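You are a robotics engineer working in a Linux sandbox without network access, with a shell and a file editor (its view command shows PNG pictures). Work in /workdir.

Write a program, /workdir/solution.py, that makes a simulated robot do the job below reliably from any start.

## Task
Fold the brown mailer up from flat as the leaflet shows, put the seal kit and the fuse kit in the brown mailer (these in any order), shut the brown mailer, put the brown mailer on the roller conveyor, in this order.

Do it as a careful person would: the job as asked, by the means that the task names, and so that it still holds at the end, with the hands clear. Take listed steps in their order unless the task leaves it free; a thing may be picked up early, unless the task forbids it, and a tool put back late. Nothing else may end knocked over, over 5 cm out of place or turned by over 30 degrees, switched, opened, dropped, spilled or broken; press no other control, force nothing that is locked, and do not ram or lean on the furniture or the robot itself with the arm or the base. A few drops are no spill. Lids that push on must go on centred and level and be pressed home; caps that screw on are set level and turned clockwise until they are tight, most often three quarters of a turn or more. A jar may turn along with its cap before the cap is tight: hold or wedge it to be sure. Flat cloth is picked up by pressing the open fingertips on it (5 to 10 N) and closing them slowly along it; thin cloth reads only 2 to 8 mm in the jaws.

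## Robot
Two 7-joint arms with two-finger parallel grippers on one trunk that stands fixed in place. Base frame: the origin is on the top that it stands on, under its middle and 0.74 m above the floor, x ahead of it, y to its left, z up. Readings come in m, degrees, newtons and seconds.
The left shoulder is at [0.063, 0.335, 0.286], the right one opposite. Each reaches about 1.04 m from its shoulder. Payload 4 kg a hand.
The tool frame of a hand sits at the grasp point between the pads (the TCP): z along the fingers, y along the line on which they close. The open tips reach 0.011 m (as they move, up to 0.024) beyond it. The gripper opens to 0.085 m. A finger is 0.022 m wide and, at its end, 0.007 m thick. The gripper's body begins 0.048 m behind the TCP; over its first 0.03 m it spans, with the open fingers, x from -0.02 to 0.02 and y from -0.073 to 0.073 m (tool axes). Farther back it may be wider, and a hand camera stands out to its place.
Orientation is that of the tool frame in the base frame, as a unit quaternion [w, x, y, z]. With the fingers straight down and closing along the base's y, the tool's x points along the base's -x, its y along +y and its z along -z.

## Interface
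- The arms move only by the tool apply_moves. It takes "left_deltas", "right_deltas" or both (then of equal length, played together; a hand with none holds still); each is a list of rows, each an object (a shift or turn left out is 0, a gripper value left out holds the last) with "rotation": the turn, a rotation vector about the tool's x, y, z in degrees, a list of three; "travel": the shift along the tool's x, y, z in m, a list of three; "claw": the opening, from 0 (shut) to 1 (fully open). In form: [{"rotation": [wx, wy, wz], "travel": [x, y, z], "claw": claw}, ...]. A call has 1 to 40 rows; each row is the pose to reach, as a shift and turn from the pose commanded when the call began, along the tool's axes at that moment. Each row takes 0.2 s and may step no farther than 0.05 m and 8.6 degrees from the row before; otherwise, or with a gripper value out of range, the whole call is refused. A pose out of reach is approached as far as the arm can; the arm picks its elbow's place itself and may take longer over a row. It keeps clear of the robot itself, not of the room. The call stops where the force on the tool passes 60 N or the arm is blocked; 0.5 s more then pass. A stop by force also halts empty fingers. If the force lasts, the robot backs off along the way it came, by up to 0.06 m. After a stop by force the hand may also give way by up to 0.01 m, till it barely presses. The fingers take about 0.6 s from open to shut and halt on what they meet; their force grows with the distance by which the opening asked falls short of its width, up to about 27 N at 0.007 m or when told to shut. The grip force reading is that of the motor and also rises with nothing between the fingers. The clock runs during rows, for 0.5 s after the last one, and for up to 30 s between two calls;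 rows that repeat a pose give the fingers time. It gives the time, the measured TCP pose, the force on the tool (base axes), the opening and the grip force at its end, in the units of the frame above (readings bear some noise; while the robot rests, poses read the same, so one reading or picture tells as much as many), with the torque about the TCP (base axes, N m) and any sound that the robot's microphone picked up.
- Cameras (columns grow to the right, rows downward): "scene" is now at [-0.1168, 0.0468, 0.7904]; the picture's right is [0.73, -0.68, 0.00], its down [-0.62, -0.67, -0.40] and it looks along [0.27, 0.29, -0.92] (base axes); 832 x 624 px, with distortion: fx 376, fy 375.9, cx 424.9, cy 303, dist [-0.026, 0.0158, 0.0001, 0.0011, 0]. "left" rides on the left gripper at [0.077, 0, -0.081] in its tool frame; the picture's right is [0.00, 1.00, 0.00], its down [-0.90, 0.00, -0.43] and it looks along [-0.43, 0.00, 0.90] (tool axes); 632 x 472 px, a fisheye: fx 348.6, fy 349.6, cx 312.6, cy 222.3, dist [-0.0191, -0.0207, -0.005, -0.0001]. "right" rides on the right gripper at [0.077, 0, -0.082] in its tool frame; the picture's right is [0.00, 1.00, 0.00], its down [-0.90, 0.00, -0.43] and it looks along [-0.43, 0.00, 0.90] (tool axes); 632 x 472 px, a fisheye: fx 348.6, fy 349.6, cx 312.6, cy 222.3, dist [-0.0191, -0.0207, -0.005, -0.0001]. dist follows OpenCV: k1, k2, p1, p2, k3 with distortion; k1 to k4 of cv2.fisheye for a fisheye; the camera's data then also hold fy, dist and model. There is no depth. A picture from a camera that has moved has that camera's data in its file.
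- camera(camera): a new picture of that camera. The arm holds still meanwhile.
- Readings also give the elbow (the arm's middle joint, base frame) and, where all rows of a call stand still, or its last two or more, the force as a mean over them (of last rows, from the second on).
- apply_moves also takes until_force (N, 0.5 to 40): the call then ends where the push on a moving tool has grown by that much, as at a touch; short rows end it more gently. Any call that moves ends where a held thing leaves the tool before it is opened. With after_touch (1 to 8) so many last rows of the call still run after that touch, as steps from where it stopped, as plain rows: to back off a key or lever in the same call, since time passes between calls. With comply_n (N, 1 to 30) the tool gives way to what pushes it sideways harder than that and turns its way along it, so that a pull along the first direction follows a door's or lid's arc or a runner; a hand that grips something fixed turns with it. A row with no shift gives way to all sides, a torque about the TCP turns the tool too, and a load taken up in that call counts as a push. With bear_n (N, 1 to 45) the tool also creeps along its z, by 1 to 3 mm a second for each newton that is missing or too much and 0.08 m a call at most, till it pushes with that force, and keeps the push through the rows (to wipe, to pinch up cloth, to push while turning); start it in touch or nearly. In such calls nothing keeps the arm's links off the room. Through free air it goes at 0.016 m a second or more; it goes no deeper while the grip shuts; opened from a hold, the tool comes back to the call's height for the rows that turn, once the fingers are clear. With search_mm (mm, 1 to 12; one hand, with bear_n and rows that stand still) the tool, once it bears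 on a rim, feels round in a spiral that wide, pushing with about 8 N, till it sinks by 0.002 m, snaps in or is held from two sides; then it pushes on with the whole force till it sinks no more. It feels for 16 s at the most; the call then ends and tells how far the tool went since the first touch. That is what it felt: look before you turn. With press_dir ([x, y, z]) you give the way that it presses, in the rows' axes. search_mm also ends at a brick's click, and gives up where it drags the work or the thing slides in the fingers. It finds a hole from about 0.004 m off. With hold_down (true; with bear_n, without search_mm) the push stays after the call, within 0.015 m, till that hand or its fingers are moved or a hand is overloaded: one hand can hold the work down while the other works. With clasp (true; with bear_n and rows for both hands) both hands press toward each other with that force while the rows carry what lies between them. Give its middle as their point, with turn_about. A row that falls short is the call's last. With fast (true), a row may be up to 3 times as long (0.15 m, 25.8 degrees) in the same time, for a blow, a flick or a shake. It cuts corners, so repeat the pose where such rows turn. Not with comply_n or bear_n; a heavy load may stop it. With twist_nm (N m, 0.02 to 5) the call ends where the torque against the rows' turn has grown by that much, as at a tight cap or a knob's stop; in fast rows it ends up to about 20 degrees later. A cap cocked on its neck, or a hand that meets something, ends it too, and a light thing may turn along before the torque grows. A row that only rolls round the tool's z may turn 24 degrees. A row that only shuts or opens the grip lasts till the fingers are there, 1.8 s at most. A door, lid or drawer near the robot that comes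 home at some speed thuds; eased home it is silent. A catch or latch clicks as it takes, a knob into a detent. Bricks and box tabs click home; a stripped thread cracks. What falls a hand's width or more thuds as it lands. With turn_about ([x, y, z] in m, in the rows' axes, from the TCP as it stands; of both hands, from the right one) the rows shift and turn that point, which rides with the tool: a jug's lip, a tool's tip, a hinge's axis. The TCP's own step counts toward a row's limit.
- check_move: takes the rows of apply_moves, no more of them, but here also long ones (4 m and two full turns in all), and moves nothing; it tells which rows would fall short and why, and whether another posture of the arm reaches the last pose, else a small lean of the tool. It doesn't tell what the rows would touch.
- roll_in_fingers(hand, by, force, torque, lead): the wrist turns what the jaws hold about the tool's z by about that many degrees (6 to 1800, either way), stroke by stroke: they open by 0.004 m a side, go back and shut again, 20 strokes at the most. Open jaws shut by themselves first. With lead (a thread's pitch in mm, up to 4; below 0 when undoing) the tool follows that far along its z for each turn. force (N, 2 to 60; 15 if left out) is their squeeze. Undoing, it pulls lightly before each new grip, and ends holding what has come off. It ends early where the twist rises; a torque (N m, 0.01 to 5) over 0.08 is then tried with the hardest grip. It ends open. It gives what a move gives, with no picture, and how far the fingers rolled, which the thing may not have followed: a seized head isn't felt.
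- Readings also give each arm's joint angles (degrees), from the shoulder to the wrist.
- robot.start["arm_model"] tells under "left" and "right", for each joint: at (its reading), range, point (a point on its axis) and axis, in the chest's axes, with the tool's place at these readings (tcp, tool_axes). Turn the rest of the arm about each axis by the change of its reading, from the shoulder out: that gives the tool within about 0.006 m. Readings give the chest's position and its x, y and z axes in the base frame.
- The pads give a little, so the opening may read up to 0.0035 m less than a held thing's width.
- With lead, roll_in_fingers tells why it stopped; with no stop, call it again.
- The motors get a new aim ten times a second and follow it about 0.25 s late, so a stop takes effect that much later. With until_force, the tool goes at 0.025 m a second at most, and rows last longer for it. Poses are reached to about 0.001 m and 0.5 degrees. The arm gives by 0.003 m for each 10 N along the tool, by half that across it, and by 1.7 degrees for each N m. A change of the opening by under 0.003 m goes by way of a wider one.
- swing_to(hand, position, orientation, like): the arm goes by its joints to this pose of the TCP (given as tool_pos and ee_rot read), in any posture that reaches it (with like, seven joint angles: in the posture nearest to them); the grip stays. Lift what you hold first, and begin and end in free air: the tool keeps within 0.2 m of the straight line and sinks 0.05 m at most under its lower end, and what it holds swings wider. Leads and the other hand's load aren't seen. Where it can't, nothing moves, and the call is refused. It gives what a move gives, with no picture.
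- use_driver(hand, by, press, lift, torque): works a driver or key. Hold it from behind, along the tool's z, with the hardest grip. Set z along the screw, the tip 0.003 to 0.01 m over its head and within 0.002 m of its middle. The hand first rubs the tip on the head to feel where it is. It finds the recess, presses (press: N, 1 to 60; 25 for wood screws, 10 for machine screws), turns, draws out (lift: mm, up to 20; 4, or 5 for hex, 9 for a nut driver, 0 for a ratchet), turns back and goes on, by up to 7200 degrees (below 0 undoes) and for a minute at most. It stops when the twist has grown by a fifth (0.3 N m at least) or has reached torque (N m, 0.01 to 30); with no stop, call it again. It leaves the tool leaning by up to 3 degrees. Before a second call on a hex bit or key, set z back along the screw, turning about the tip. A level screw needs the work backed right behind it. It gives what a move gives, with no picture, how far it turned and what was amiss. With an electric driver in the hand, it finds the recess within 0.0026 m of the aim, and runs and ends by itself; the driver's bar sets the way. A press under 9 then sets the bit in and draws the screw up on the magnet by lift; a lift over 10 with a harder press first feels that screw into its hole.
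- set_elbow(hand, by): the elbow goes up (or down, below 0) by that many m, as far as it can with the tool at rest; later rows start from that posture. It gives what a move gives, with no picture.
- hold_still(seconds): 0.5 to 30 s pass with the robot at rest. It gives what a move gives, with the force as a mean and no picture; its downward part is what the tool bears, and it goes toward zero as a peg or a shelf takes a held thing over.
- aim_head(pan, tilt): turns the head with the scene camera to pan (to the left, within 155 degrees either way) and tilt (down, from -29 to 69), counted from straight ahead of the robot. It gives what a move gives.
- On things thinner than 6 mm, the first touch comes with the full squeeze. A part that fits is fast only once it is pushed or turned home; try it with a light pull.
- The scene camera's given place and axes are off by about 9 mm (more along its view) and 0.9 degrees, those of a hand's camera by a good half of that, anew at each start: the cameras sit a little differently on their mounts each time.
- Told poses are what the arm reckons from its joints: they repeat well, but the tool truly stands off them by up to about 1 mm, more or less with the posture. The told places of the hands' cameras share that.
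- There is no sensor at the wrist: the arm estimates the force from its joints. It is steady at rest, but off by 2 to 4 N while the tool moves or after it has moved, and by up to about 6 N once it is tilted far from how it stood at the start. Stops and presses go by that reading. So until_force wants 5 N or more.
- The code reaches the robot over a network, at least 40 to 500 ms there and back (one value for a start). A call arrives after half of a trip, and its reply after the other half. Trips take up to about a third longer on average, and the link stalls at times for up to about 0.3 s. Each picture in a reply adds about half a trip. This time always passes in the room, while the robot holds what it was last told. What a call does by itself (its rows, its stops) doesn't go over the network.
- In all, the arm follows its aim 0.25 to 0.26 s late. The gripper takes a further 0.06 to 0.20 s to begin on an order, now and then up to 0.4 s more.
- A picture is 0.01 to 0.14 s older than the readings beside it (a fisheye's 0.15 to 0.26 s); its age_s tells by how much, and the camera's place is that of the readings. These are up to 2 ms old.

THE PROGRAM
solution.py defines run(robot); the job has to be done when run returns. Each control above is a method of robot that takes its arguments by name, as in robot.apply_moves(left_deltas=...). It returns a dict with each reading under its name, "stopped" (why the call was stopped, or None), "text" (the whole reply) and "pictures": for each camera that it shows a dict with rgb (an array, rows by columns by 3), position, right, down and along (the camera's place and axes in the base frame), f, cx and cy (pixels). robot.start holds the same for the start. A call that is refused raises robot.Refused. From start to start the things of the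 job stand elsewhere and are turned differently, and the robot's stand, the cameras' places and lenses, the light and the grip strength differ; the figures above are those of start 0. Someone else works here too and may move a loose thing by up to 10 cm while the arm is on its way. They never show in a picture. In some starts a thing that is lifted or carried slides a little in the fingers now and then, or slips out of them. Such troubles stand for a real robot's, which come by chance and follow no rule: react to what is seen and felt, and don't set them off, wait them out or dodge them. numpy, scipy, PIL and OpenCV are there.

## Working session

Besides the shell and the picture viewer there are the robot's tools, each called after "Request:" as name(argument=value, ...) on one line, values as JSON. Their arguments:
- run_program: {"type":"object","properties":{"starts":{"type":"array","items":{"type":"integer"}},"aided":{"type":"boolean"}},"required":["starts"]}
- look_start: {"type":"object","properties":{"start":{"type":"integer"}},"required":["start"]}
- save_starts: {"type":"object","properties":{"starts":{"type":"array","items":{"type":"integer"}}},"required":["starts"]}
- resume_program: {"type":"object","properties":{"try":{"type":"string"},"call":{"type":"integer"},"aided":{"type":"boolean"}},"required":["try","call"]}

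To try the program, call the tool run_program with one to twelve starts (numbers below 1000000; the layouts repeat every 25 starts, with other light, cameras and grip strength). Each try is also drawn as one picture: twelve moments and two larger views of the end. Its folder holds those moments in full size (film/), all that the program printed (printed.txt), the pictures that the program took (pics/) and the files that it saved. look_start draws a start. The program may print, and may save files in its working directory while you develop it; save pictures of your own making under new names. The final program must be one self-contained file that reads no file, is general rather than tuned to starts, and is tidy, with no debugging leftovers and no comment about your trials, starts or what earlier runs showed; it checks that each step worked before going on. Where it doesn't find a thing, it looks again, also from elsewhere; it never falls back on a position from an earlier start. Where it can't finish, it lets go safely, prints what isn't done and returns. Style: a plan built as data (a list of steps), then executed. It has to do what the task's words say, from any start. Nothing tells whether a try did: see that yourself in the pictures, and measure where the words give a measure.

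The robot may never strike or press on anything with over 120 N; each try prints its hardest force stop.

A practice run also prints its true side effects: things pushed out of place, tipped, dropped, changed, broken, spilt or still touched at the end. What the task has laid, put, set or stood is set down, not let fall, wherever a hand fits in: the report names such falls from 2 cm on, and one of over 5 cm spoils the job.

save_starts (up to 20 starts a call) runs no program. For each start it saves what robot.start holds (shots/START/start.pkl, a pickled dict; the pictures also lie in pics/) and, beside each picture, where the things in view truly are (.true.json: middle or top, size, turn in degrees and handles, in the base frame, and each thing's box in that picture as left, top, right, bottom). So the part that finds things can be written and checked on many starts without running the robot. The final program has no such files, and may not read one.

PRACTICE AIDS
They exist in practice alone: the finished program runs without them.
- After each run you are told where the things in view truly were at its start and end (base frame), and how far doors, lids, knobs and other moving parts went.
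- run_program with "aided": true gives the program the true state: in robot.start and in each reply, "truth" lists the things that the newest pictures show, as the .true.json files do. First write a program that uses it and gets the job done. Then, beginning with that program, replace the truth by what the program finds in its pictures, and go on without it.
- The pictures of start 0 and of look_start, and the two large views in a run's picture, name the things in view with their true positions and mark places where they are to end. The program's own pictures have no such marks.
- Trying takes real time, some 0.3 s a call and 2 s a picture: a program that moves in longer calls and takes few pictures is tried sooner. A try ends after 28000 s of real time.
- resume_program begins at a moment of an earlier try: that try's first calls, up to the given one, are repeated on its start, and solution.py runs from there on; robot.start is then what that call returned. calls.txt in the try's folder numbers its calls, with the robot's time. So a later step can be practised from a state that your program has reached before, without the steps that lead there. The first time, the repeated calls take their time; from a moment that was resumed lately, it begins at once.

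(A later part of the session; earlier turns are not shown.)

Request:
run_program(starts=[22,21,12,14], aided=true)

```text
start 22: the program crashed; ended at 29 s after 16 calls; force stops 0; side effects: seal kit is still touched; picture: runs/033_start22/film.png
truly, at the start (base frame, m): brown mailer middle [0.217, 0.152, 0.002], turned 112.0 degrees; seal kit middle [0.292, -0.174, 0.009], turned -92.0 degrees; brown mailer inside top [0.214, 0.15, 0.003], turned 112.0 degrees; fuse kit middle [0.153, -0.103, 0.009], turned -75.0 degrees; roller conveyor top [0.135, 0.575, 0.05], turned 90.0 degrees; brown mailer left front ear middle [0.334, 0.081, 0.002], turned to -0.0 degrees (shut 90.0, open 0.0); brown mailer left wall top middle [0.273, 0.012, 0.002], turned to 0.0 degrees (shut 90.0, open 0.0); brown mailer left inner wall middle [0.285, -0.018, 0.002], turned to 0.0 degrees (shut 90.0, open 0.0); brown mailer left outer wall middle [0.261, 0.042, 0.002], turned to -0.0 degrees (shut 90.0, open 0.0); brown mailer front wall middle [0.295, 0.183, 0.002], turned to 0.0 degrees (shut 90.0, open 0.0); first dispatch roller middle [0.337, 0.575, 0.038], turned to 0.0 degrees (shut 0.0, open 360.0); second dispatch roller middle [0.306, 0.575, 0.038], turned to 0.0 degrees (shut 0.0, open 360.0); third dispatch roller middle [0.275, 0.575, 0.038], turned to 0.0 degrees (shut 0.0, open 360.0); brown mailer left back ear middle [0.181, 0.02, 0.002], turned to 0.0 degrees (shut 90.0, open 0.0); fourth dispatch roller middle [0.244, 0.575, 0.038], turned to 0.0 degrees (shut 0.0, open 360.0); fifth dispatch roller middle [0.213, 0.575, 0.038], turned to 0.0 degrees (shut 0.0, open 360.0)
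truly, at the end (base frame, m): brown mailer middle [0.217, 0.152, 0.002], turned 112.0 degrees; seal kit middle [0.288, -0.164, 0.303], turned -92.0 degrees; brown mailer inside top [0.214, 0.15, 0.003], turned 112.0 degrees; fuse kit middle [0.153, -0.103, 0.009], turned -75.0 degrees; roller conveyor top [0.135, 0.575, 0.05], turned 90.0 degrees; brown mailer left inner wall middle [0.285, -0.018, 0.002], turned to 0.0 degrees (shut 90.0, open 0.0); brown mailer left wall top middle [0.273, 0.012, 0.002], turned to 0.0 degrees (shut 90.0, open 0.0); brown mailer left outer wall middle [0.261, 0.042, 0.002], turned to -0.0 degrees (shut 90.0, open 0.0); brown mailer left back ear middle [0.181, 0.02, 0.002], turned to 0.0 degrees (shut 90.0, open 0.0); brown mailer left lid wing middle [0.1, -0.001, 0.002], turned to 0.0 degrees (shut 90.0, open 0.0); brown mailer left front ear middle [0.334, 0.081, 0.002], turned to -0.0 degrees (shut 90.0, open 0.0)
truly, parts that move: brown mailer left front ear turns from 90 (shut) to 0 (open) degrees: -0 at the start, -0 to -0 on the way, -0 at the end; brown mailer left wall top turns from 90 (shut) to 0 (open) degrees: 0 at the start, 0 to 0 on the way, 0 at the end; brown mailer left inner wall turns from 90 (shut) to 0 (open) degrees: 0 at the start, 0 to 0 on the way, 0 at the end; brown mailer left outer wall turns from 90 (shut) to 0 (open) degrees: -0 at the start, -0 to -0 on the way, -0 at the end; brown mailer front wall turns from 90 (shut) to 0 (open) degrees: 0 at the start, 0 to 0 on the way, 0 at the end; first dispatch roller turns from 0 (shut) to 360 (open) degrees: 0 at the start, 0 to 0 on the way, 0 at the end; second dispatch roller turns from 0 (shut) to 360 (open) degrees: 0 at the start, 0 to 0 on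 the way, 0 at the end; third dispatch roller turns from 0 (shut) to 360 (open) degrees: 0 at the start, 0 to 0 on the way, 0 at the end
grip Grip(hand='left', lean=15, shift=0) 0.022
swing refused left [ 0.168  -0.2711  0.3234]
Traceback (most recent call last):
  File "solution.py", line 301, in travel
    stopped = self.note(self.robot.swing_to(hand=hand, position=end.p.tolist(), orientation=[w, x, y, z], like=like.tolist()))
                        ~~~~~~~~~~~~~~~~~~~^^^^^^^^^^^^^^^^^^^^^^^^^^^^^^^^^^^^^^^^^^^^^^^^^^^^^^^^^^^^^^^^^^^^^^^^^^^^^^^^^^
Refused: it found no way there; nothing moved

During handling of the above exception, another exception occurred:

Traceback (most recent call last):
  File "solution.py", line 840, in run
    s_park(arms,m,look)
    ~~~~~~^^^^^^^^^^^^^
  File "solution.py", line 828, in s_park
    for n,spot in zip(order,PARK[m][::-1]): s_kit(arms,find(n),KITS[n],[Frame(*spot,y) for y in (0,180)],0,False)
                                            ~~~~~^^^^^^^^^^^^^^^^^^^^^^^^^^^^^^^^^^^^^^^^^^^^^^^^^^^^^^^^^^^^^^^^
  File "solution.py", line 822, in s_kit
    arms.travel(grip.hand,grip.pose(kit,0.1,width+0.02)); take_kit(arms,grip,kit,width); put_kit(arms,grip,target,base,width); return target,grip.hand
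                                                                                         ~~~~~~~^^^^^^^^^^^^^^^^^^^^^^^^^^^^^
  File "solution.py", line 695, in put_kit
    arms.travel(hand, down.shifted(0.1 * UP))
    ~~~~~~~~~~~^^^^^^^^^^^^^^^^^^^^^^^^^^^^^^
  File "solution.py", line 306, in travel
    expect(path_leeway(hand, [self.aim[hand]] + self.rows(hand, [end])) > 0, f"the {hand} arm found no way")
    ~~~~~~^^^^^^^^^^^^^^^^^^^^^^^^^^^^^^^^^^^^^^^^^^^^^^^^^^^^^^^^^^^^^^^^^^^^^^^^^^^^^^^^^^^^^^^^^^^^^^^^^^
  File "solution.py", line 21, in expect
    raise Trouble(complaint)
<run_path>.Trouble: the left arm found no way

start 21: the program crashed; ended at 32 s after 16 calls; force stops 0; side effects: fuse kit is still touched; picture: runs/033_start21/film.png
truly, at the start (base frame, m): brown mailer middle [0.232, 0.156, 0.002], turned 60.0 degrees; seal kit middle [0.171, -0.124, 0.009], turned 174.0 degrees; brown mailer inside top [0.229, 0.158, 0.003], turned 60.0 degrees; fuse kit middle [0.259, -0.268, 0.009], turned -109.0 degrees; roller conveyor top [0.135, 0.575, 0.05], turned 90.0 degrees; first dispatch roller middle [0.337, 0.575, 0.038], turned to 0.0 degrees (shut 0.0, open 360.0); brown mailer left front ear middle [0.248, 0.02, 0.002], turned to -0.0 degrees (shut 90.0, open 0.0); brown mailer front wall middle [0.304, 0.113, 0.002], turned to 0.0 degrees (shut 90.0, open 0.0); second dispatch roller middle [0.306, 0.575, 0.038], turned to 0.0 degrees (shut 0.0, open 360.0); third dispatch roller middle [0.275, 0.575, 0.038], turned to 0.0 degrees (shut 0.0, open 360.0); fourth dispatch roller middle [0.244, 0.575, 0.038], turned to 0.0 degrees (shut 0.0, open 360.0); brown mailer right front ear middle [0.358, 0.208, 0.002],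 turned to -0.0 degrees (shut 90.0, open 0.0); brown mailer left outer wall middle [0.173, 0.054, 0.002], turned to -0.0 degrees (shut 90.0, open 0.0); brown mailer right inner wall middle [0.325, 0.314, 0.002], turned to 0.0 degrees (shut 90.0, open 0.0); brown mailer left wall top middle [0.156, 0.025, 0.002], turned to 0.0 degrees (shut 90.0, open 0.0); fifth dispatch roller middle [0.213, 0.575, 0.038], turned to 0.0 degrees (shut 0.0, open 360.0)
truly, at the end (base frame, m): brown mailer middle [0.232, 0.156, 0.002], turned 60.0 degrees; seal kit middle [0.171, -0.124, 0.009], turned 174.0 degrees; brown mailer inside top [0.229, 0.158, 0.003], turned 60.0 degrees; fuse kit middle [0.237, -0.202, 0.301], turned -109.0 degrees; roller conveyor top [0.135, 0.575, 0.05], turned 90.0 degrees; brown mailer left inner wall middle [0.14, -0.002, 0.002], turned to 0.0 degrees (shut 90.0, open 0.0); brown mailer left front ear middle [0.248, 0.02, 0.002], turned to -0.0 degrees (shut 90.0, open 0.0); brown mailer left wall top middle [0.156, 0.025, 0.002], turned to 0.0 degrees (shut 90.0, open 0.0); brown mailer left outer wall middle [0.173, 0.054, 0.002], turned to -0.0 degrees (shut 90.0, open 0.0)
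truly, parts that move: first dispatch roller turns from 0 (shut) to 360 (open) degrees: 0 at the start, 0 to 0 on the way, 0 at the end; brown mailer left front ear turns from 90 (shut) to 0 (open) degrees: -0 at the start, -0 to -0 on the way, -0 at the end; brown mailer front wall turns from 90 (shut) to 0 (open) degrees: 0 at the start, 0 to 0 on the way, 0 at the end; second dispatch roller turns from 0 (shut) to 360 (open) degrees: 0 at the start, 0 to 0 on the way, 0 at the end; third dispatch roller turns from 0 (shut) to 360 (open) degrees: 0 at the start, 0 to 0 on the way, 0 at the end; fourth dispatch roller turns from 0 (shut) to 360 (open) degrees: 0 at the start, 0 to 0 on the way, 0 at the end; brown mailer right front ear turns from 90 (shut) to 0 (open) degrees: -0 at the start, -0 to -0 on the way, -0 at the end; brown mailer left outer wall turns from 90 (shut) to 0 (open) degrees: -0 at the start, -0 to -0 on the way, -0 at the end
grip Grip(hand='left', lean=15, shift=0) 0.022
swing refused left [ 0.1682 -0.2711  0.3234]
Traceback (most recent call last):
  File "solution.py", line 301, in travel
    stopped = self.note(self.robot.swing_to(hand=hand, position=end.p.tolist(), orientation=[w, x, y, z], like=like.tolist()))
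                        ~~~~~~~~~~~~~~~~~~~^^^^^^^^^^^^^^^^^^^^^^^^^^^^^^^^^^^^^^^^^^^^^^^^^^^^^^^^^^^^^^^^^^^^^^^^^^^^^^^^^^
Refused: it found no way there; nothing moved

During handling of the above exception, another exception occurred:

Traceback (most recent call last):
  File "solution.py", line 840, in run
    s_park(arms,m,look)
    ~~~~~~^^^^^^^^^^^^^
  File "solution.py", line 828, in s_park
    for n,spot in zip(order,PARK[m][::-1]): s_kit(arms,find(n),KITS[n],[Frame(*spot,y) for y in (0,180)],0,False)
                                            ~~~~~^^^^^^^^^^^^^^^^^^^^^^^^^^^^^^^^^^^^^^^^^^^^^^^^^^^^^^^^^^^^^^^^
  File "solution.py", line 822, in s_kit
    arms.travel(grip.hand,grip.pose(kit,0.1,width+0.02)); take_kit(arms,grip,kit,width); put_kit(arms,grip,target,base,width); return target,grip.hand
                                                                                         ~~~~~~~^^^^^^^^^^^^^^^^^^^^^^^^^^^^^
  File "solution.py", line 695, in put_kit
    arms.travel(hand, down.shifted(0.1 * UP))
    ~~~~~~~~~~~^^^^^^^^^^^^^^^^^^^^^^^^^^^^^^
  File "solution.py", line 306, in travel
    expect(path_leeway(hand, [self.aim[hand]] + self.rows(hand, [end])) > 0, f"the {hand} arm found no way")
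    ~~~~~~^^^^^^^^^^^^^^^^^^^^^^^^^^^^^^^^^^^^^^^^^^^^^^^^^^^^^^^^^^^^^^^^^^^^^^^^^^^^^^^^^^^^^^^^^^^^^^^^^^
  File "solution.py", line 21, in expect
    raise Trouble(complaint)
<run_path>.Trouble: the left arm found no way

start 12: the program crashed; ended at 1126 s after 412 calls; force stops 0; side effects: fuse kit was dropped, not set down; fuse kit was let fall 30 cm into its place; picture: runs/033_start12/film.png
truly, at the start (base frame, m): brown mailer middle [0.085, 0.165, 0.002], turned 122.0 degrees; seal kit middle [0.143, -0.224, 0.009], turned 117.0 degrees; brown mailer inside top [0.082, 0.163, 0.003], turned 122.0 degrees; fuse kit middle [0.191, -0.096, 0.009], turned 31.0 degrees; roller conveyor top [0.035, 0.575, 0.05], turned 90.0 degrees; first dispatch roller middle [0.237, 0.575, 0.038], turned to 0.0 degrees (shut 0.0, open 360.0); second dispatch roller middle [0.206, 0.575, 0.038], turned to 0.0 degrees (shut 0.0, open 360.0); third dispatch roller middle [0.175, 0.575, 0.038], turned to 0.0 degrees (shut 0.0, open 360.0); brown mailer left front ear middle [0.212, 0.116, 0.002], turned to -0.0 degrees (shut 90.0, open 0.0); brown mailer left inner wall middle [0.182, 0.009, 0.002], turned to 0.0 degrees (shut 90.0, open 0.0); brown mailer left wall top middle [0.165, 0.036, 0.002], turned to 0.0 degrees (shut 90.0, open 0.0); fourth dispatch roller middle [0.144, 0.575, 0.038], turned to 0.0 degrees (shut 0.0, open 360.0); brown mailer left outer wall middle [0.147, 0.064, 0.002], turned to -0.0 degrees (shut 90.0, open 0.0); fifth dispatch roller middle [0.113, 0.575, 0.038], turned to 0.0 degrees (shut 0.0, open 360.0); brown mailer front wall middle [0.156, 0.209, 0.002], turned to 0.0 degrees (shut 90.0, open 0.0); sixth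 dispatch roller middle [0.082, 0.575, 0.038], turned to 0.0 degrees (shut 0.0, open 360.0)
truly, at the end (base frame, m): brown mailer middle [0.198, -0.016, 0.002], turned -88.0 degrees; seal kit middle [0.172, -0.344, 0.009], turned -1.0 degrees; brown mailer inside top [0.202, -0.016, 0.003], turned -88.0 degrees; fuse kit middle [0.196, -0.155, 0.009], turned -94.0 degrees; roller conveyor top [0.035, 0.575, 0.05], turned 90.0 degrees; brown mailer tuck flap middle [0.257, -0.014, 0.168], turned to 90.5 degrees (shut 90.0, open 0.0); brown mailer right lid wing middle [0.269, -0.112, 0.113], turned to 9.0 degrees (shut 90.0, open 0.0); brown mailer lid middle [0.269, -0.014, 0.111], turned to -9.0 degrees (shut 90.0, open 0.0); brown mailer right wall top middle [0.2, -0.101, 0.061], turned to 87.5 degrees (shut 90.0, open 0.0); brown mailer left lid wing middle [0.247, 0.058, 0.117], turned to 103.6 degrees (shut 90.0, open 0.0); brown mailer right outer wall middle [0.2, -0.104, 0.031], turned to 89.5 degrees (shut 90.0, open 0.0); brown mailer right inner wall middle [0.2, -0.097, 0.032], turned to 91.8 degrees (shut 90.0, open 0.0); brown mailer front wall middle [0.143, -0.017, 0.031], turned to 89.3 degrees (shut 90.0, open 0.0); brown mailer back wall middle [0.254, -0.014, 0.031], turned to 84.9 degrees (shut 90.0, open 0.0); brown mailer left wall top middle [0.195, 0.069, 0.061], turned to 88.8 degrees (shut 90.0, open 0.0); brown mailer left inner wall middle [0.195, 0.066, 0.032], turned to 90.5 degrees (shut 90.0, open 0.0)
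truly, parts that move: first dispatch roller turns from 0 (shut) to 360 (open) degrees: 0 at the start, 0 to 0 on the way, 0 at the end; second dispatch roller turns from 0 (shut) to 360 (open) degrees: 0 at the start, 0 to 0 on the way, 0 at the end; third dispatch roller turns from 0 (shut) to 360 (open) degrees: 0 at the start, 0 to 0 on the way, 0 at the end; brown mailer left front ear turns from 90 (shut) to 0 (open) degrees: -0 at the start, -78.9 to 154.6 on the way, 89.5 at the end; brown mailer left inner wall turns from 90 (shut) to 0 (open) degrees: 0 at the start, 0 to 107 on the way, 90.5 at the end; brown mailer left wall top turns from 90 (shut) to 0 (open) degrees: 0 at the start, 0 to 97.9 on the way, 88.8 at the end; fourth dispatch roller turns from 0 (shut) to 360 (open) degrees: 0 at the start, 0 to 0 on the way, 0 at the end; brown mailer left outer wall turns from 90 (shut) to 0 (open) degrees: -0 at the start, -0 to 90.4 on the way, 89.5 at the end
003] -93.0
wing shut t=1018 |l e=[ 1  0 -1] F=[2 1 1] w=0.0092 | [0.197, -0.002] -93.0 B=85 Lw=172 lid=-3
lid up t=1037 |l e=[0 0 0] F=[0 2 1] w=0.0075 | [0.195, -0.005, 0.003] -90.0 tilt 1 lid=-14
tuck 40 t=1047 |r e=[ 3 -2  2] F=[ 5 -3  2] w=0.0 |l e=[-3  0  0] F=[-4  2  4] w=0.0075 | [0.194, -0.005] -91.0 lid=-12 tuck=28
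tuck 90 t=1051 |r e=[ 1 -1  2] F=[1 0 3] w=0.0 |l e=[-1  0  0] F=[-3  1  1] w=0.0075 | [0.194, -0.005] -91.0 tilt 1 tuck=86
tuck 130 t=1054 |r e=[0 0 3] F=[0 2 2] w=0.0 |l e=[ 1  0 -1] F=[-1  1  0] w=0.0075 | [0.194, -0.005, 0.004] -91.0 tilt 2 lid=-12 tuck=124
tuck 172 t=1056 |r e=[-3 -1  6] F=[-4 -2  9] w=0.0 |l e=[ 3  1 -2] F=[3 2 1] w=0.0075 | [0.188, -0.011, 0.02] -85.0 tilt 18 lid=4 tuck=150
tuck free t=1075 |r e=[ 0 -1  1] F=[0 0 0] w=0.0 | [0.191, -0.01, 0.011] -87.0 tilt 9 lid=-5 tuck=91
wing free t=1088 |l e=[0 0 0] F=[0 2 0] w=0.0799 | [0.198, -0.016] -88.0 Lw=104 lid=-9
S t=1096 | [0.198, -0.016] -88.0
grip Grip(hand='left', lean=0, shift=0) 0.025
  ! 1126 heard thud stopped (left hand): the held thing left the tool; the commanded pose is now the measured one
Traceback (most recent call last):
  File "solution.py", line 848, in run
    finish(arms,m,conv)
    ~~~~~~^^^^^^^^^^^^^
  File "solution.py", line 850, in finish
    box=look(); s_kit(arms,look('fuse kit'),0.046,[box.child(0,0.002,-90)],0.003,True)
                ~~~~~^^^^^^^^^^^^^^^^^^^^^^^^^^^^^^^^^^^^^^^^^^^^^^^^^^^^^^^^^^^^^^^^^
  File "solution.py", line 822, in s_kit
    arms.travel(grip.hand,grip.pose(kit,0.1,width+0.02)); take_kit(arms,grip,kit,width); put_kit(arms,grip,target,base,width); return target,grip.hand
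                                                                                         ~~~~~~~^^^^^^^^^^^^^^^^^^^^^^^^^^^^^
  File "solution.py", line 695, in put_kit
    arms.travel(hand, down.shifted(0.1 * UP))
    ~~~~~~~~~~~^^^^^^^^^^^^^^^^^^^^^^^^^^^^^^
  File "solution.py", line 303, in travel
    expect(not stopped, f"the {hand} arm was stopped: {stopped}")
    ~~~~~~^^^^^^^^^^^^^^^^^^^^^^^^^^^^^^^^^^^^^^^^^^^^^^^^^^^^^^^
  File "solution.py", line 21, in expect
    raise Trouble(complaint)
<run_path>.Trouble: the left arm was stopped: stopped (left hand): the held thing left the tool; the commanded pose is now the measured one

start 14: the program crashed; ended at 179 s after 78 calls; force stops 0; side effects: none; picture: runs/033_start14/film.png
truly, at the start (base frame, m): brown mailer middle [0.275, 0.244, 0.002], turned 64.0 degrees; seal kit middle [0.335, -0.172, 0.009], turned -89.0 degrees; brown mailer inside top [0.271, 0.246, 0.003], turned 64.0 degrees; fuse kit middle [0.171, -0.174, 0.009], turned 75.0 degrees; roller conveyor top [0.135, 0.625, 0.05], turned 90.0 degrees; brown mailer left front ear middle [0.301, 0.11, 0.002], turned to -0.0 degrees (shut 90.0, open 0.0); first dispatch roller middle [0.337, 0.625, 0.038], turned to 0.0 degrees (shut 0.0, open 360.0); second dispatch roller middle [0.306, 0.625, 0.038], turned to 0.0 degrees (shut 0.0, open 360.0); third dispatch roller middle [0.275, 0.625, 0.038], turned to 0.0 degrees (shut 0.0, open 360.0); fourth dispatch roller middle [0.244, 0.625, 0.038], turned to 0.0 degrees (shut 0.0, open 360.0); brown mailer left wall top middle [0.209, 0.108, 0.002], turned to 0.0 degrees (shut 90.0, open 0.0); brown mailer front wall middle [0.35, 0.208, 0.002], turned to 0.0 degrees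 (shut 90.0, open 0.0); brown mailer left inner wall middle [0.195, 0.079, 0.002], turned to 0.0 degrees (shut 90.0, open 0.0); fifth dispatch roller middle [0.213, 0.625, 0.038], turned to 0.0 degrees (shut 0.0, open 360.0); brown mailer left outer wall middle [0.223, 0.138, 0.002], turned to -0.0 degrees (shut 90.0, open 0.0); sixth dispatch roller middle [0.182, 0.625, 0.038], turned to 0.0 degrees (shut 0.0, open 360.0)
truly, at the end (base frame, m): brown mailer middle [0.275, 0.246, 0.002], turned 64.0 degrees; seal kit middle [0.167, -0.263, 0.009], turned 0.0 degrees; brown mailer inside top [0.272, 0.248, 0.003], turned 64.0 degrees; fuse kit middle [0.174, -0.34, 0.009], turned 0.0 degrees; roller conveyor top [0.135, 0.625, 0.05], turned 90.0 degrees; brown mailer right front ear middle [0.397, 0.308, 0.002], turned to -0.0 degrees (shut 90.0, open 0.0); brown mailer front wall middle [0.35, 0.21, 0.002], turned to 0.1 degrees (shut 90.0, open 0.0); brown mailer right outer wall middle [0.327, 0.352, 0.002], turned to 0.0 degrees (shut 90.0, open 0.0); brown mailer right wall top middle [0.341, 0.382, 0.002], turned to -0.0 degrees (shut 90.0, open 0.0); brown mailer right inner wall middle [0.355, 0.411, 0.002], turned to -0.0 degrees (shut 90.0, open 0.0); brown mailer right back ear middle [0.249, 0.38, 0.002], turned to 0.0 degrees (shut 90.0, open 0.0); brown mailer back wall middle [0.2, 0.283, 0.002], turned to 0.0 degrees (shut 90.0, open 0.0); brown mailer left front ear middle [0.302, 0.112, 0.002], turned to 0.0 degrees (shut 90.0, open 0.0); brown mailer left outer wall middle [0.224, 0.14, 0.002], turned to 0.0 degrees (shut 90.0, open 0.0); brown mailer left wall top middle [0.209, 0.11, 0.002], turned to -0.0 degrees (shut 90.0, open 0.0); brown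 mailer left back ear middle [0.154, 0.184, 0.002], turned to 0.1 degrees (shut 90.0, open 0.0)
truly, parts that move: brown mailer left front ear turns from 90 (shut) to 0 (open) degrees: -0 at the start, -0 to -0 on the way, 0 at the end; first dispatch roller turns from 0 (shut) to 360 (open) degrees: 0 at the start, 0 to 0 on the way, 0 at the end; second dispatch roller turns from 0 (shut) to 360 (open) degrees: 0 at the start, 0 to 0 on the way, 0 at the end; third dispatch roller turns from 0 (shut) to 360 (open) degrees: 0 at the start, 0 to 0 on the way, 0 at the end; fourth dispatch roller turns from 0 (shut) to 360 (open) degrees: 0 at the start, 0 to 0 on the way, 0 at the end; brown mailer left wall top turns from 90 (shut) to 0 (open) degrees: 0 at the start, 0 to 0 on the way, -0 at the end; brown mailer front wall turns from 90 (shut) to 0 (open) degrees: 0 at the start, 0 to 0.8 on the way, 0.1 at the end; brown mailer left inner wall turns from 90 (shut) to 0 (open) degrees: 0 at the start, 0 to 0 on the way, 0 at the end
grip Grip(hand='left', lean=15, shift=0) 0.022
put: above -0.0001 [-1.7  0.   2.2]
grip Grip(hand='left', lean=0, shift=0) 0.025
put: above 0.0002 [-1.4 -0.1  4.1]
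drag Frame(x=0.275, y=0.244, yaw=64.0)
front t=153 |l e=[-1  0  0] F=[-1  0  2] w=0.0467 | [0.275, 0.246] 64.0
Traceback (most recent call last):
  File "solution.py", line 843, in run
    s_slide(arms,look(),[Frame(0.21,0.03,20),S1]); s_back(arms,look()); DEBUG('S')
    ~~~~~~~^^^^^^^^^^^^^^^^^^^^^^^^^^^^^^^^^^^^^^
  File "solution.py", line 799, in s_slide
    def s_slide(arms,box,stops): hand=slide(arms,box,stops); arms.rest(hand); DEBUG('slid')
                                      ~~~~~^^^^^^^^^^^^^^^^
  File "solution.py", line 555, in slide
    expect(0.001 < arms.width(hand) < 0.005, "the front wall is not between the fingers")
    ~~~~~~^^^^^^^^^^^^^^^^^^^^^^^^^^^^^^^^^^^^^^^^^^^^^^^^^^^^^^^^^^^^^^^^^^^^^^^^^^^^^^^
  File "solution.py", line 21, in expect
    raise Trouble(complaint)
<run_path>.Trouble: the front wall is not between the fingers
```

```bash
cd /workdir; cat runs/033_start12/printed.txt | cut -c1-220 | head -70
```

```text
grip Grip(hand='left', lean=0, shift=0.02) 0.02
put: above 0.0041 [ 0.  -0.3  2.1]
grip Grip(hand='left', lean=0, shift=0) 0.025
put: above 0.0026 [-1.3 -0.2  3. ]
drag Frame(x=0.085, y=0.165, yaw=122.0)
drag Frame(x=0.165, y=0.153, yaw=119.0)
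drag Frame(x=0.226, y=0.141, yaw=117.0)
front t=238 |l e=[-1  0 -1] F=[0 0 1] w=0.0459 | [0.226, 0.141] 117.0 F=92 LFe=-29 RFe=-29
slid t=298 | [0.201, -0.007] -41.0
back t=387 |l e=[0 0 0] F=[-1 -1  0] w=0.0 | [0.201, -0.007] -41.0 B=90 F=89 LBe=-41 LFe=-38 lid=-41 RBe=-41
S t=408 | [0.201, -0.007] -41.0 tuck=1
ears t=472 |r e=[0 0 1] F=[0 1 0] w=0.0 | [0.202, -0.008] -41.0 B=85 F=86 RBe=87 RFe=86
S t=497 | [0.202, -0.008] -41.0
slid t=531 | [0.19, -0.001] -134.0
ears t=595 |l e=[-1  1  0] F=[-1  0  0] w=0.0 | [0.19, -0.001] -134.0 B=84 F=86 LBe=85 LFe=88
up t=630 |l e=[0 0 1] F=[-1  0  1] w=0.0469 | [0.19, 0.0] -134.0 Li=1 Lt=46
roll t=657 |l e=[ 1  1 -1] F=[ 3  4 -2] w=0.0092 | [0.19, 0.0] -134.0 B=86 LBe=90 LFe=90 Li=107 Lo=90 Lt=73
  ! 663 heard click, click 
stroke t=663 |l e=[2 0 2] F=[2 2 8] w=0.0095 | [0.19, 0.0] -134.0 Li=98 Lt=82
rim t=672 |l e=[-1 -1  5] F=[-3 -1 16] w=0.0 | [0.191, 0.0] -134.0 Li=92 Lt=89
S t=695 | [0.191, 0.0] -134.0
slid t=732 | [0.188, 0.0] -46.0
up t=792 |r e=[1 1 0] F=[0 0 1] w=0.0469 | [0.188, 0.0] -46.0 F=89 Li=90 Ri=1 Rt=47
roll t=820 |r e=[ 0 -1 -1] F=[ 5 -3 -1] w=0.0092 | [0.188, 0.0] -46.0 RBe=90 RFe=90 Ri=111 Ro=90 Rt=69
  ! 825 heard click, click 
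stroke t=825 |r e=[ 0 -1 -1] F=[ 2 -4  0] w=0.0092 | [0.188, 0.0] -46.0 Ri=100 Rt=81
rim t=834 |r e=[-3  3  3] F=[-5  3 10] w=0.0 | [0.188, 0.0] -46.0 Ri=92 Ro=90 Rt=88
S t=857 | [0.188, 0.0] -46.0
slid t=886 | [0.2, -0.001] -90.0
w t=886 | [0.2, -0.001] -90.0
wing ready t=923 |r e=[ 0 -1 -1] F=[1 1 1] w=0.0061 | [0.2, -0.001] -90.0
wing shut t=931 |r e=[ 0 -1  0] F=[1 1 1] w=0.0119 | [0.2, -0.001] -90.0 B=87 lid=-12 Rw=10
wing free t=951 |r e=[ 0 -1 -1] F=[0 1 0] w=0.0799 | [0.197, -0.003] -93.0 B=84 lid=-8 Rw=9
S t=974 | [0.197, -0.003] -93.0
w t=974 | [0.197, -0.003] -93.0
wing ready t=1010 |l e=[ 0  0 -1] F=[1 1 1] w=0.0061 | [0.197, -0.003] -93.0
wing shut t=1018 |l e=[ 1  0 -1] F=[2 1 1] w=0.0092 | [0.197, -0.002] -93.0 B=85 Lw=172 lid=-3
lid up t=1037 |l e=[0 0 0] F=[0 2 1] w=0.0075 | [0.195, -0.005, 0.003] -90.0 tilt 1 lid=-14
tuck 40 t=1047 |r e=[ 3 -2  2] F=[ 5 -3  2] w=0.0 |l e=[-3  0  0] F=[-4  2  4] w=0.0075 | [0.194, -0.005] -91.0 lid=-12 tuck=28
tuck 90 t=1051 |r e=[ 1 -1  2] F=[1 0 3] w=0.0 |l e=[-1  0  0] F=[-3  1  1] w=0.0075 | [0.194, -0.005] -91.0 tilt 1 tuck=86
tuck 130 t=1054 |r e=[0 0 3] F=[0 2 2] w=0.0 |l e=[ 1  0 -1] F=[-1  1  0] w=0.0075 | [0.194, -0.005, 0.004] -91.0 tilt 2 lid=-12 tuck=124
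tuck 172 t=1056 |r e=[-3 -1  6] F=[-4 -2  9] w=0.0 |l e=[ 3  1 -2] F=[3 2 1] w=0.0075 | [0.188, -0.011, 0.02] -85.0 tilt 18 lid=4 tuck=150
tuck free t=1075 |r e=[ 0 -1  1] F=[0 0 0] w=0.0 | [0.191, -0.01, 0.011] -87.0 tilt 9 lid=-5 tuck=91
wing free t=1088 |l e=[0 0 0] F=[0 2 0] w=0.0799 | [0.198, -0.016] -88.0 Lw=104 lid=-9
S t=1096 | [0.198, -0.016] -88.0
grip Grip(hand='left', lean=0, shift=0) 0.025
  ! 1126 heard thud stopped (left hand): the held thing left the tool; the commanded pose is now the measured one
Traceback (most recent call last):
  File "solution.py", line 848, in run
    finish(arms,m,conv)
    ~~~~~~^^^^^^^^^^^^^
  File "solution.py", line 850, in finish
    box=look(); s_kit(arms,look('fuse kit'),0.046,[box.child(0,0.002,-90)],0.003,True)
                ~~~~~^^^^^^^^^^^^^^^^^^^^^^^^^^^^^^^^^^^^^^^^^^^^^^^^^^^^^^^^^^^^^^^^^
  File "solution.py", line 822, in s_kit
    arms.travel(grip.hand,grip.pose(kit,0.1,width+0.02)); take_kit(arms,grip,kit,width); put_kit(arms,grip,target,base,width); return target,grip.hand
                                                                                         ~~~~~~~^^^^^^^^^^^^^^^^^^^^^^^^^^^^^
  File "solution.py", line 695, in put_kit
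    arms.travel(hand, down.shifted(0.1 * UP))
    ~~~~~~~~~~~^^^^^^^^^^^^^^^^^^^^^^^^^^^^^^
  File "solution.py", line 303, in travel
    expect(not stopped, f"the {hand} arm was stopped: {stopped}")
    ~~~~~~^^^^^^^^^^^^^^^^^^^^^^^^^^^^^^^^^^^^^^^^^^^^^^^^^^^^^^^
  File "solution.py", line 21, in expect
    raise Trouble(complaint)
<run_path>.Trouble: the left arm was stopped: stopped (left hand): the held thing left the tool; the commanded pose is now the measured one
```

```bash
cd /workdir; sed -n 45,70p runs/033_start14/calls.txt | cut -c1-260; ls runs/033_start14/pics | tail; nproc; free -g
```

```text
45 97.2 s swing_to
46 99.0 s apply_moves
47 100.0 s apply_moves
48 107.8 s apply_moves
49 110.0 s apply_moves
50 111.6 s apply_moves
51 112.6 s apply_moves
52 115.4 s swing_to
53 117.2 s apply_moves
54 118.4 s apply_moves
55 119.4 s apply_moves
56 120.4 s apply_moves
57 122.0 s apply_moves
58 123.8 s apply_moves
59 126.8 s apply_moves
60 131.0 s apply_moves
61 134.0 s apply_moves
62 149.6 s hold_still
63 152.6 s apply_moves
64 152.7 s camera
65 154.1 s apply_moves
66 157.0 s swing_to
67 158.0 s apply_moves
68 159.0 s apply_moves
69 160.6 s apply_moves
70 162.0 s apply_moves
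004_scene.json
004_scene.png
027_scene.json
027_scene.png
055_scene.json
055_scene.png
082_left.json
082_left.png
093_scene.json
093_scene.png
2
               total        used        free      shared  buff/cache   available
Mem:               3           0           3           0           0           3
Swap:              0           0           0
```

View /workdir/runs/033_start14/film.png

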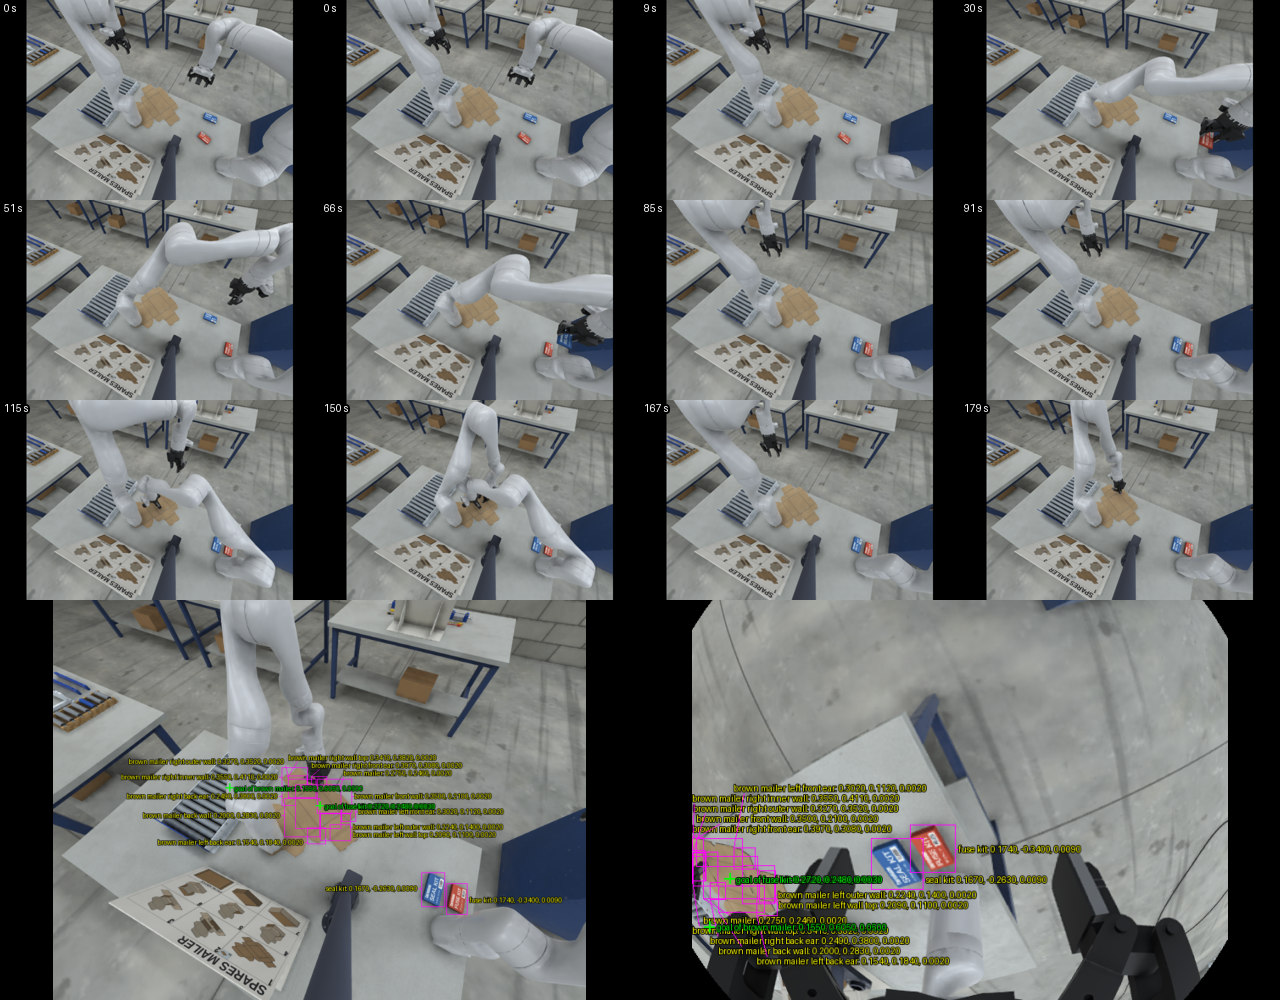

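```bash
cd /workdir; ls runs/033_start12/pics | tr '\n' ' '; cat w/sheet.py
```

```text
000_left.json 000_left.png 000_right.json 000_right.png 000_scene.json 000_scene.png 001_scene.json 001_scene.png 002_scene.json 002_scene.png 003_scene.json 003_scene.png 004_scene.json 004_scene.png 028_scene.json 028_scene.png 057_scene.json 057_scene.png 070_scene.json 070_scene.png 082_scene.json 082_scene.png 109_left.json 109_left.png 119_scene.json 119_scene.png 134_scene.json 134_scene.png 135_scene.json 135_scene.png 162_left.json 162_left.png 172_scene.json 172_scene.png 173_scene.json 173_scene.png 193_right.json 193_right.png 203_scene.json 203_scene.png 204_scene.json 204_scene.png 218_scene.json 218_scene.png 219_scene.json 219_scene.png 239_left.json 239_left.png 253_left.json 253_left.png 263_left.json 263_left.png 267_left.json 267_left.png 272_left.json 272_left.png 282_scene.json 282_scene.png 283_scene.json 283_scene.png 295_scene.json 295_scene.png 296_scene.json 296_scene.png 317_right.json 317_right.png 328_right.json 328_right.png 331_right.json 331_right.png 336_right.json 336_right.png 346_scene.json 346_scene.png 347_scene.json 347_scene.png 359_scene.json 359_scene.png 360_scene.json 360_scene.png 361_scene.json 361_scene.png 373_right.json 373_right.png 376_right.json 376_right.png 381_right.json 381_right.png 390_scene.json 390_scene.png 391_scene.json 391_scene.png 392_scene.json 392_scene.png 404_left.json 404_left.png 407_left.json 407_left.png 416_left.json 416_left.png 422_right.json 422_right.png 424_right.json 424_right.png 426_right.json 426_right.png 428_right.json 428_right.png 431_right.json 431_right.png 439_left.json 439_left.png 443_scene.json 443_scene.png 444_scene.json 444_scene.png 445_scene.json 445_scene.png import sys,glob
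from PIL import Image, ImageDraw
# usage: sheet.py run pattern [scale] [cols] [from] [to]
run=sorted(glob.glob(f'runs/{sys.argv[1]}*'))[-1]; fs=sorted(glob.glob(f'{run}/{sys.argv[2]}.png'))
sc=float(sys.argv[3]) if len(sys.argv)>3 else 1; cols=int(sys.argv[4]) if len(sys.argv)>4 else 3
if len(sys.argv)>5: fs=fs[int(sys.argv[5]):int(sys.argv[6]) if len(sys.argv)>6 else None]
w,h=int(632*sc),int(472*sc)
W=Image.new('RGB',(w*cols,h*((len(fs)+cols-1)//cols)))
for j,f in enumerate(fs):
    im=Image.open(f).convert('RGB').resize((w,h),Image.LANCZOS); ImageDraw.Draw(im).text((3,3),f.split('/')[-1],fill=(255,255,0)); W.paste(im,((j%cols)*w,(j//cols)*h))
W.save('w/a.png'); print(len(fs),W.size)
```

```bash
cd /workdir; python3 - <<'E'
from PIL import Image, ImageDraw
fs=['360_scene','373_right','376_right','381_right','391_scene','404_left','407_left','416_left','422_right','424_right','428_right','444_scene']
w,h=474,354
W=Image.new('RGB',(w*3,h*4))
for j,f in enumerate(fs):
    im=Image.open(f'runs/033_start12/pics/{f}.png').convert('RGB')
    if 'scene' in f: im=im.crop((420,200,720,424))
    im=im.resize((w,h),Image.LANCZOS); ImageDraw.Draw(im).text((3,3),f,fill=(255,0,0)); W.paste(im,((j%3)*w,(j//3)*h))
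W.save('w/a.png')
E
```

```text
(no output)
```

View /workdir/w/a.png

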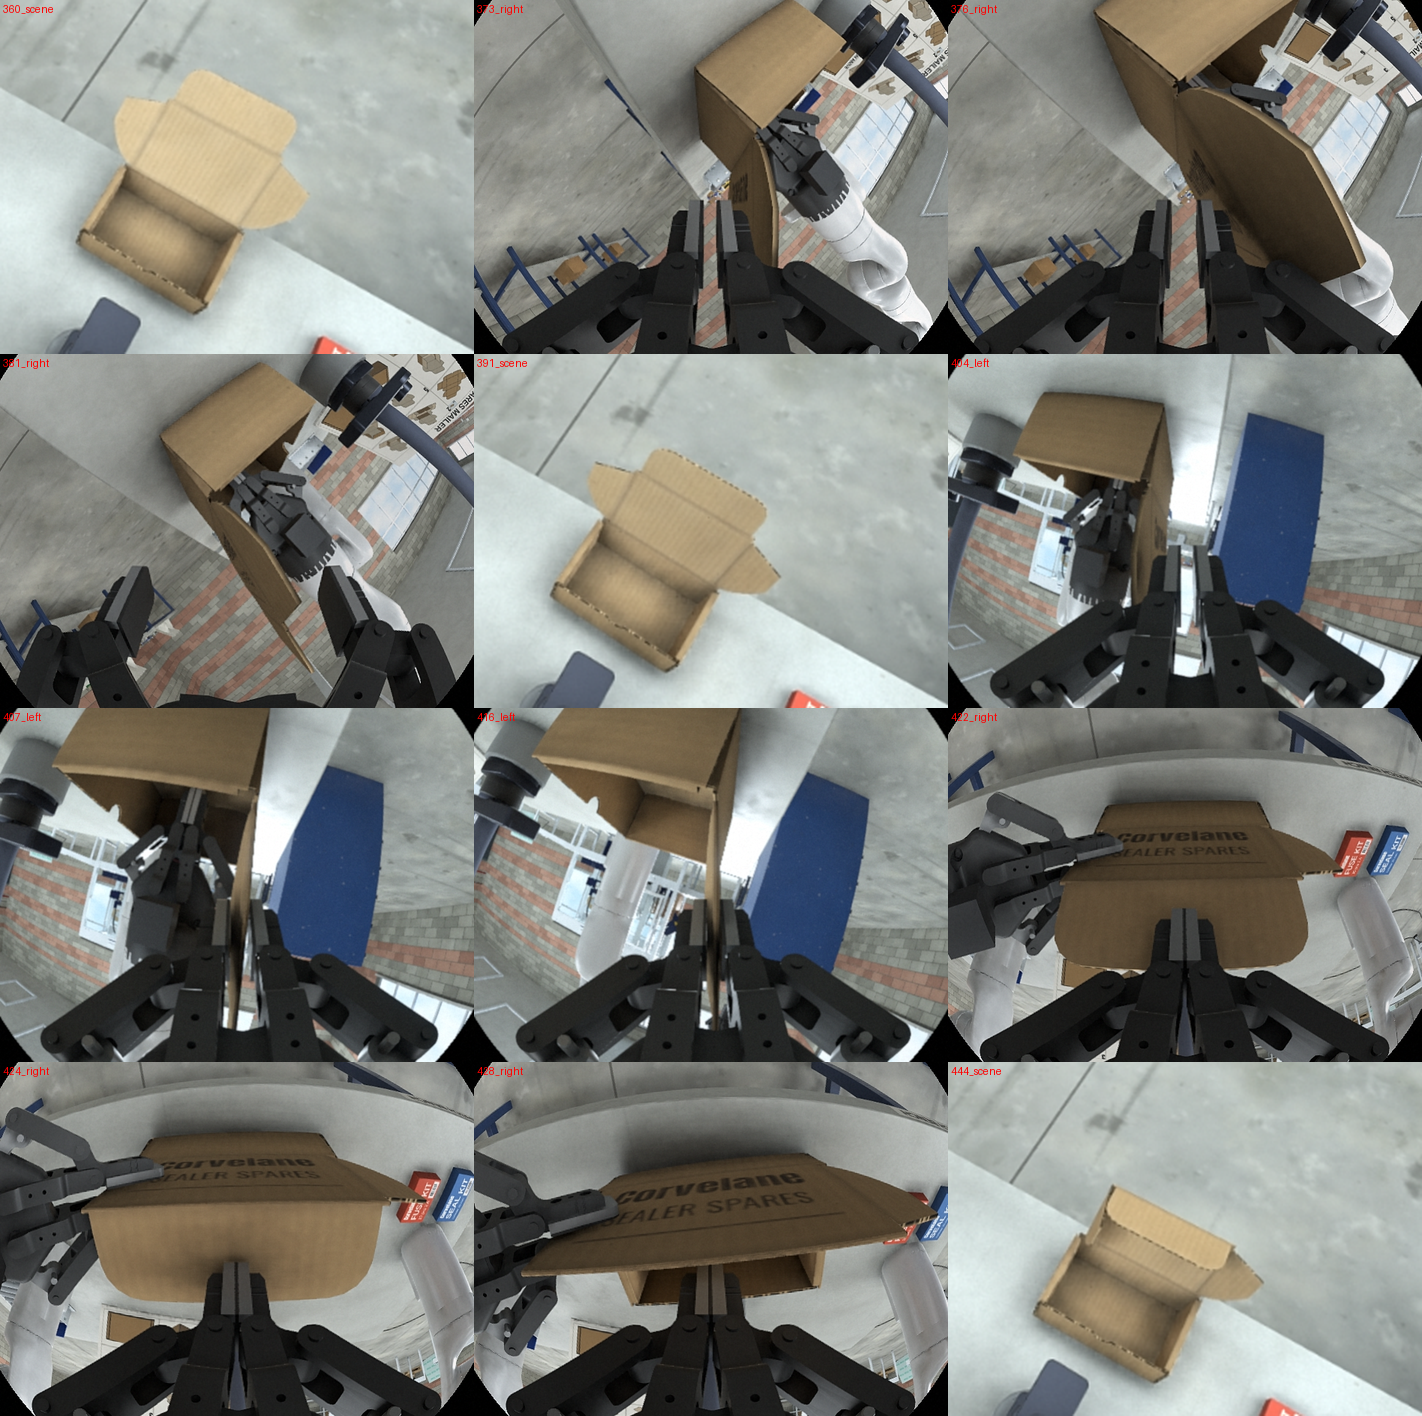

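```bash
cd /workdir; ls runs/032_start22 | head; grep -E "^w|^S|lid up|tuck" runs/032_start22/printed.txt | tail -16 | cut -c1-200; grep -E "^w|^S|lid up|tuck" runs/032_start12/printed.txt | tail -16 | cut -c1-200; ls runs/032_start22/*.py 2>/dev/null
```

```text
calls.txt
film
film.png
pics
printed.txt
shots.pkl
solution.py
wing 60 t=894 |l e=[1 0 1] F=[2 3 2] w=0.0523 | [0.206, 0.0, 0.002] -85.0 Lw=52 lid=-20 Rw=96 click, click
wing 90 t=895 |l e=[ 1 -1  0] F=[ 1  4 -1] w=0.0605 | [0.206, 0.0, 0.002] -85.0 Lw=92 lid=-21 click, click
wing 115 t=896 |l e=[0 0 1] F=[1 3 1] w=0.0605 | [0.206, 0.0, 0.002] -85.0 Lw=117 lid=-27 click, click
wing 135 t=898 |l e=[1 0 0] F=[1 2 0] w=0.0308 | [0.206, 0.0, 0.002] -85.0 Lw=142 lid=-39 click, click
wing shut t=901 |l e=[ 1 -1  1] F=[2 2 2] w=0.0129 | [0.206, 0.0, 0.002] -85.0 Lw=164 lid=-32 click, click
lid up t=919 |l e=[1 0 1] F=[1 1 1] w=0.0074 | [0.204, -0.001, 0.002] -84.0 tilt 1 Lw=172 lid=-20 Rw=88 click, click
tuck 0 t=933 |r e=[0 0 1] F=[ 2 -1 -1] w=0.0055 |l e=[0 0 1] F=[-3  1  2] w=0.0074 | [0.203, 0.001, 0.003] -86.0 tilt 1 lid=-18 tuck=8 click, click
tuck 30 t=934 |r e=[2 1 1] F=[ 6 -1  1] w=0.0296 |l e=[-1 -1  1] F=[-4  0  3] w=0.0082 | [0.203, 0.0, 0.003] -87.0 tilt 1 lid=-16 tuck=20 click, click
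tuck 60 t=936 |r e=[1 0 3] F=[ 4 -2  3] w=0.0542 |l e=[ 0 -1  0] F=[-4  0  1] w=0.0074 | [0.202, 0.003, 0.002] -87.0 lid=-17 tuck=42 click, click
tuck 90 t=938 |r e=[0 1 2] F=[2 1 4] w=0.064 |l e=[ 0 -1  0] F=[-2  1  0] w=0.0074 | [0.202, 0.003, 0.002] -88.0 tuck=60 click, click
tuck 115 t=939 |r e=[-1  2  3] F=[-2  0  6] w=0.0655 |l e=[1 0 0] F=[-1  1 -1] w=0.0074 | [0.202, 0.003, 0.002] -87.0 lid=-18 tuck=73 click, click
tuck 135 t=941 |r e=[-1  2  3] F=[-2 -1  6] w=0.041 |l e=[ 0  0 -1] F=[ 0  2 -3] w=0.0074 | [0.201, 0.002, 0.002] -86.0 lid=-20 tuck=90 click, click
tuck shut t=943 |r e=[-2  1  3] F=[-3  1  7] w=0.0402 |l e=[1 0 0] F=[ 2  2 -3] w=0.0074 | [0.2, 0.002, 0.003] -86.0 tilt 1 tuck=91 click, click
tuck free t=962 |r e=[0 0 0] F=[-2  1  0] w=0.0753 | [0.203, 0.003, 0.002] -87.0 lid=-18 tuck=58 click, click
wing free t=979 |l e=[1 0 0] F=[-1  1  3] w=0.0803 | [0.201, -0.005, 0.002] -89.0 Lw=104 lid=-35 click, click
S t=988 | [0.201, -0.005, 0.002] -89.0 click, click
wing 60 t=1052 |l e=[0 0 0] F=[ 2  3 -1] w=0.0524 | [0.211, -0.003, 0.002] -89.0 Lw=58 lid=-22 click, click
wing 90 t=1054 |l e=[0 0 0] F=[ 1  2 -1] w=0.0598 | [0.211, -0.003, 0.002] -89.0 Lw=82 lid=-24 click, click
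wing 115 t=1056 |l e=[0 0 0] F=[0 2 0] w=0.0598 | [0.211, -0.003, 0.002] -89.0 Lw=102 lid=-25 click, click
wing 135 t=1059 |l e=[1 0 0] F=[0 2 0] w=0.0303 | [0.211, -0.003, 0.002] -89.0 Lw=134 lid=-32 click, click
wing shut t=1062 |l e=[ 1  0 -1] F=[2 2 0] w=0.0136 | [0.211, -0.003, 0.002] -89.0 Lw=164 lid=-22 click, click
lid up t=1083 |l e=[0 0 0] F=[0 0 1] w=0.0065 | [0.207, -0.007, 0.005] -85.0 tilt 2 Lw=172 lid=-21 click, click
tuck 0 t=1099 |r e=[ 1 -1  0] F=[ 2 -1 -1] w=0.0054 |l e=[ 0 -1  1] F=[-2  0  1] w=0.0065 | [0.207, -0.008, 0.004] -86.0 tilt 3 lid=-22 tuck=6 click, click
tuck 30 t=1101 |r e=[ 2 -1  1] F=[ 4 -2  1] w=0.0289 |l e=[-2 -1  0] F=[-3  2 -1] w=0.0065 | [0.207, -0.008, 0.004] -86.0 tilt 2 lid=-20 tuck=17 click, click
tuck 60 t=1103 |r e=[ 2 -1  3] F=[ 3 -1  4] w=0.0544 |l e=[-1  0 -1] F=[-2  2 -3] w=0.0065 | [0.207, -0.007, 0.003] -86.0 tilt 2 lid=-19 tuck=35 click, click
tuck 90 t=1106 |r e=[ 1 -1  3] F=[2 0 4] w=0.0649 |l e=[-1  0 -1] F=[-4  0 -3] w=0.0065 | [0.206, -0.007, 0.003] -86.0 tilt 1 tuck=49 click, click
tuck 115 t=1108 |r e=[1 0 4] F=[ 2 -1  5] w=0.066 |l e=[ 0 -1 -1] F=[-2  1 -3] w=0.0065 | [0.206, -0.006, 0.004] -85.0 tilt 2 tuck=64 click, click
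tuck 135 t=1110 |r e=[-2  0  4] F=[-4 -2  7] w=0.0493 |l e=[ 2  0 -1] F=[ 3  2 -6] w=0.0065 | [0.205, -0.006, 0.004] -85.0 tilt 2 lid=-22 tuck=83 click, click
tuck shut t=1112 |r e=[-3  0  4] F=[-6 -1  9] w=0.0493 |l e=[ 3  0 -1] F=[ 5  2 -7] w=0.0065 | [0.205, -0.006, 0.005] -84.0 tilt 2 tuck=83 click, click
tuck free t=1132 |r e=[ 0 -1  0] F=[-2  0  0] w=0.0755 | [0.204, -0.004, 0.005] -87.0 tilt 2 lid=-20 tuck=55 click, click
wing free t=1150 |l e=[0 0 0] F=[1 0 1] w=0.0802 | [0.203, -0.011, 0.002] -88.0 Lw=104 lid=-34 click, click
S t=1159 | [0.203, -0.011, 0.002] -88.0 click, click
runs/032_start22/solution.py
```

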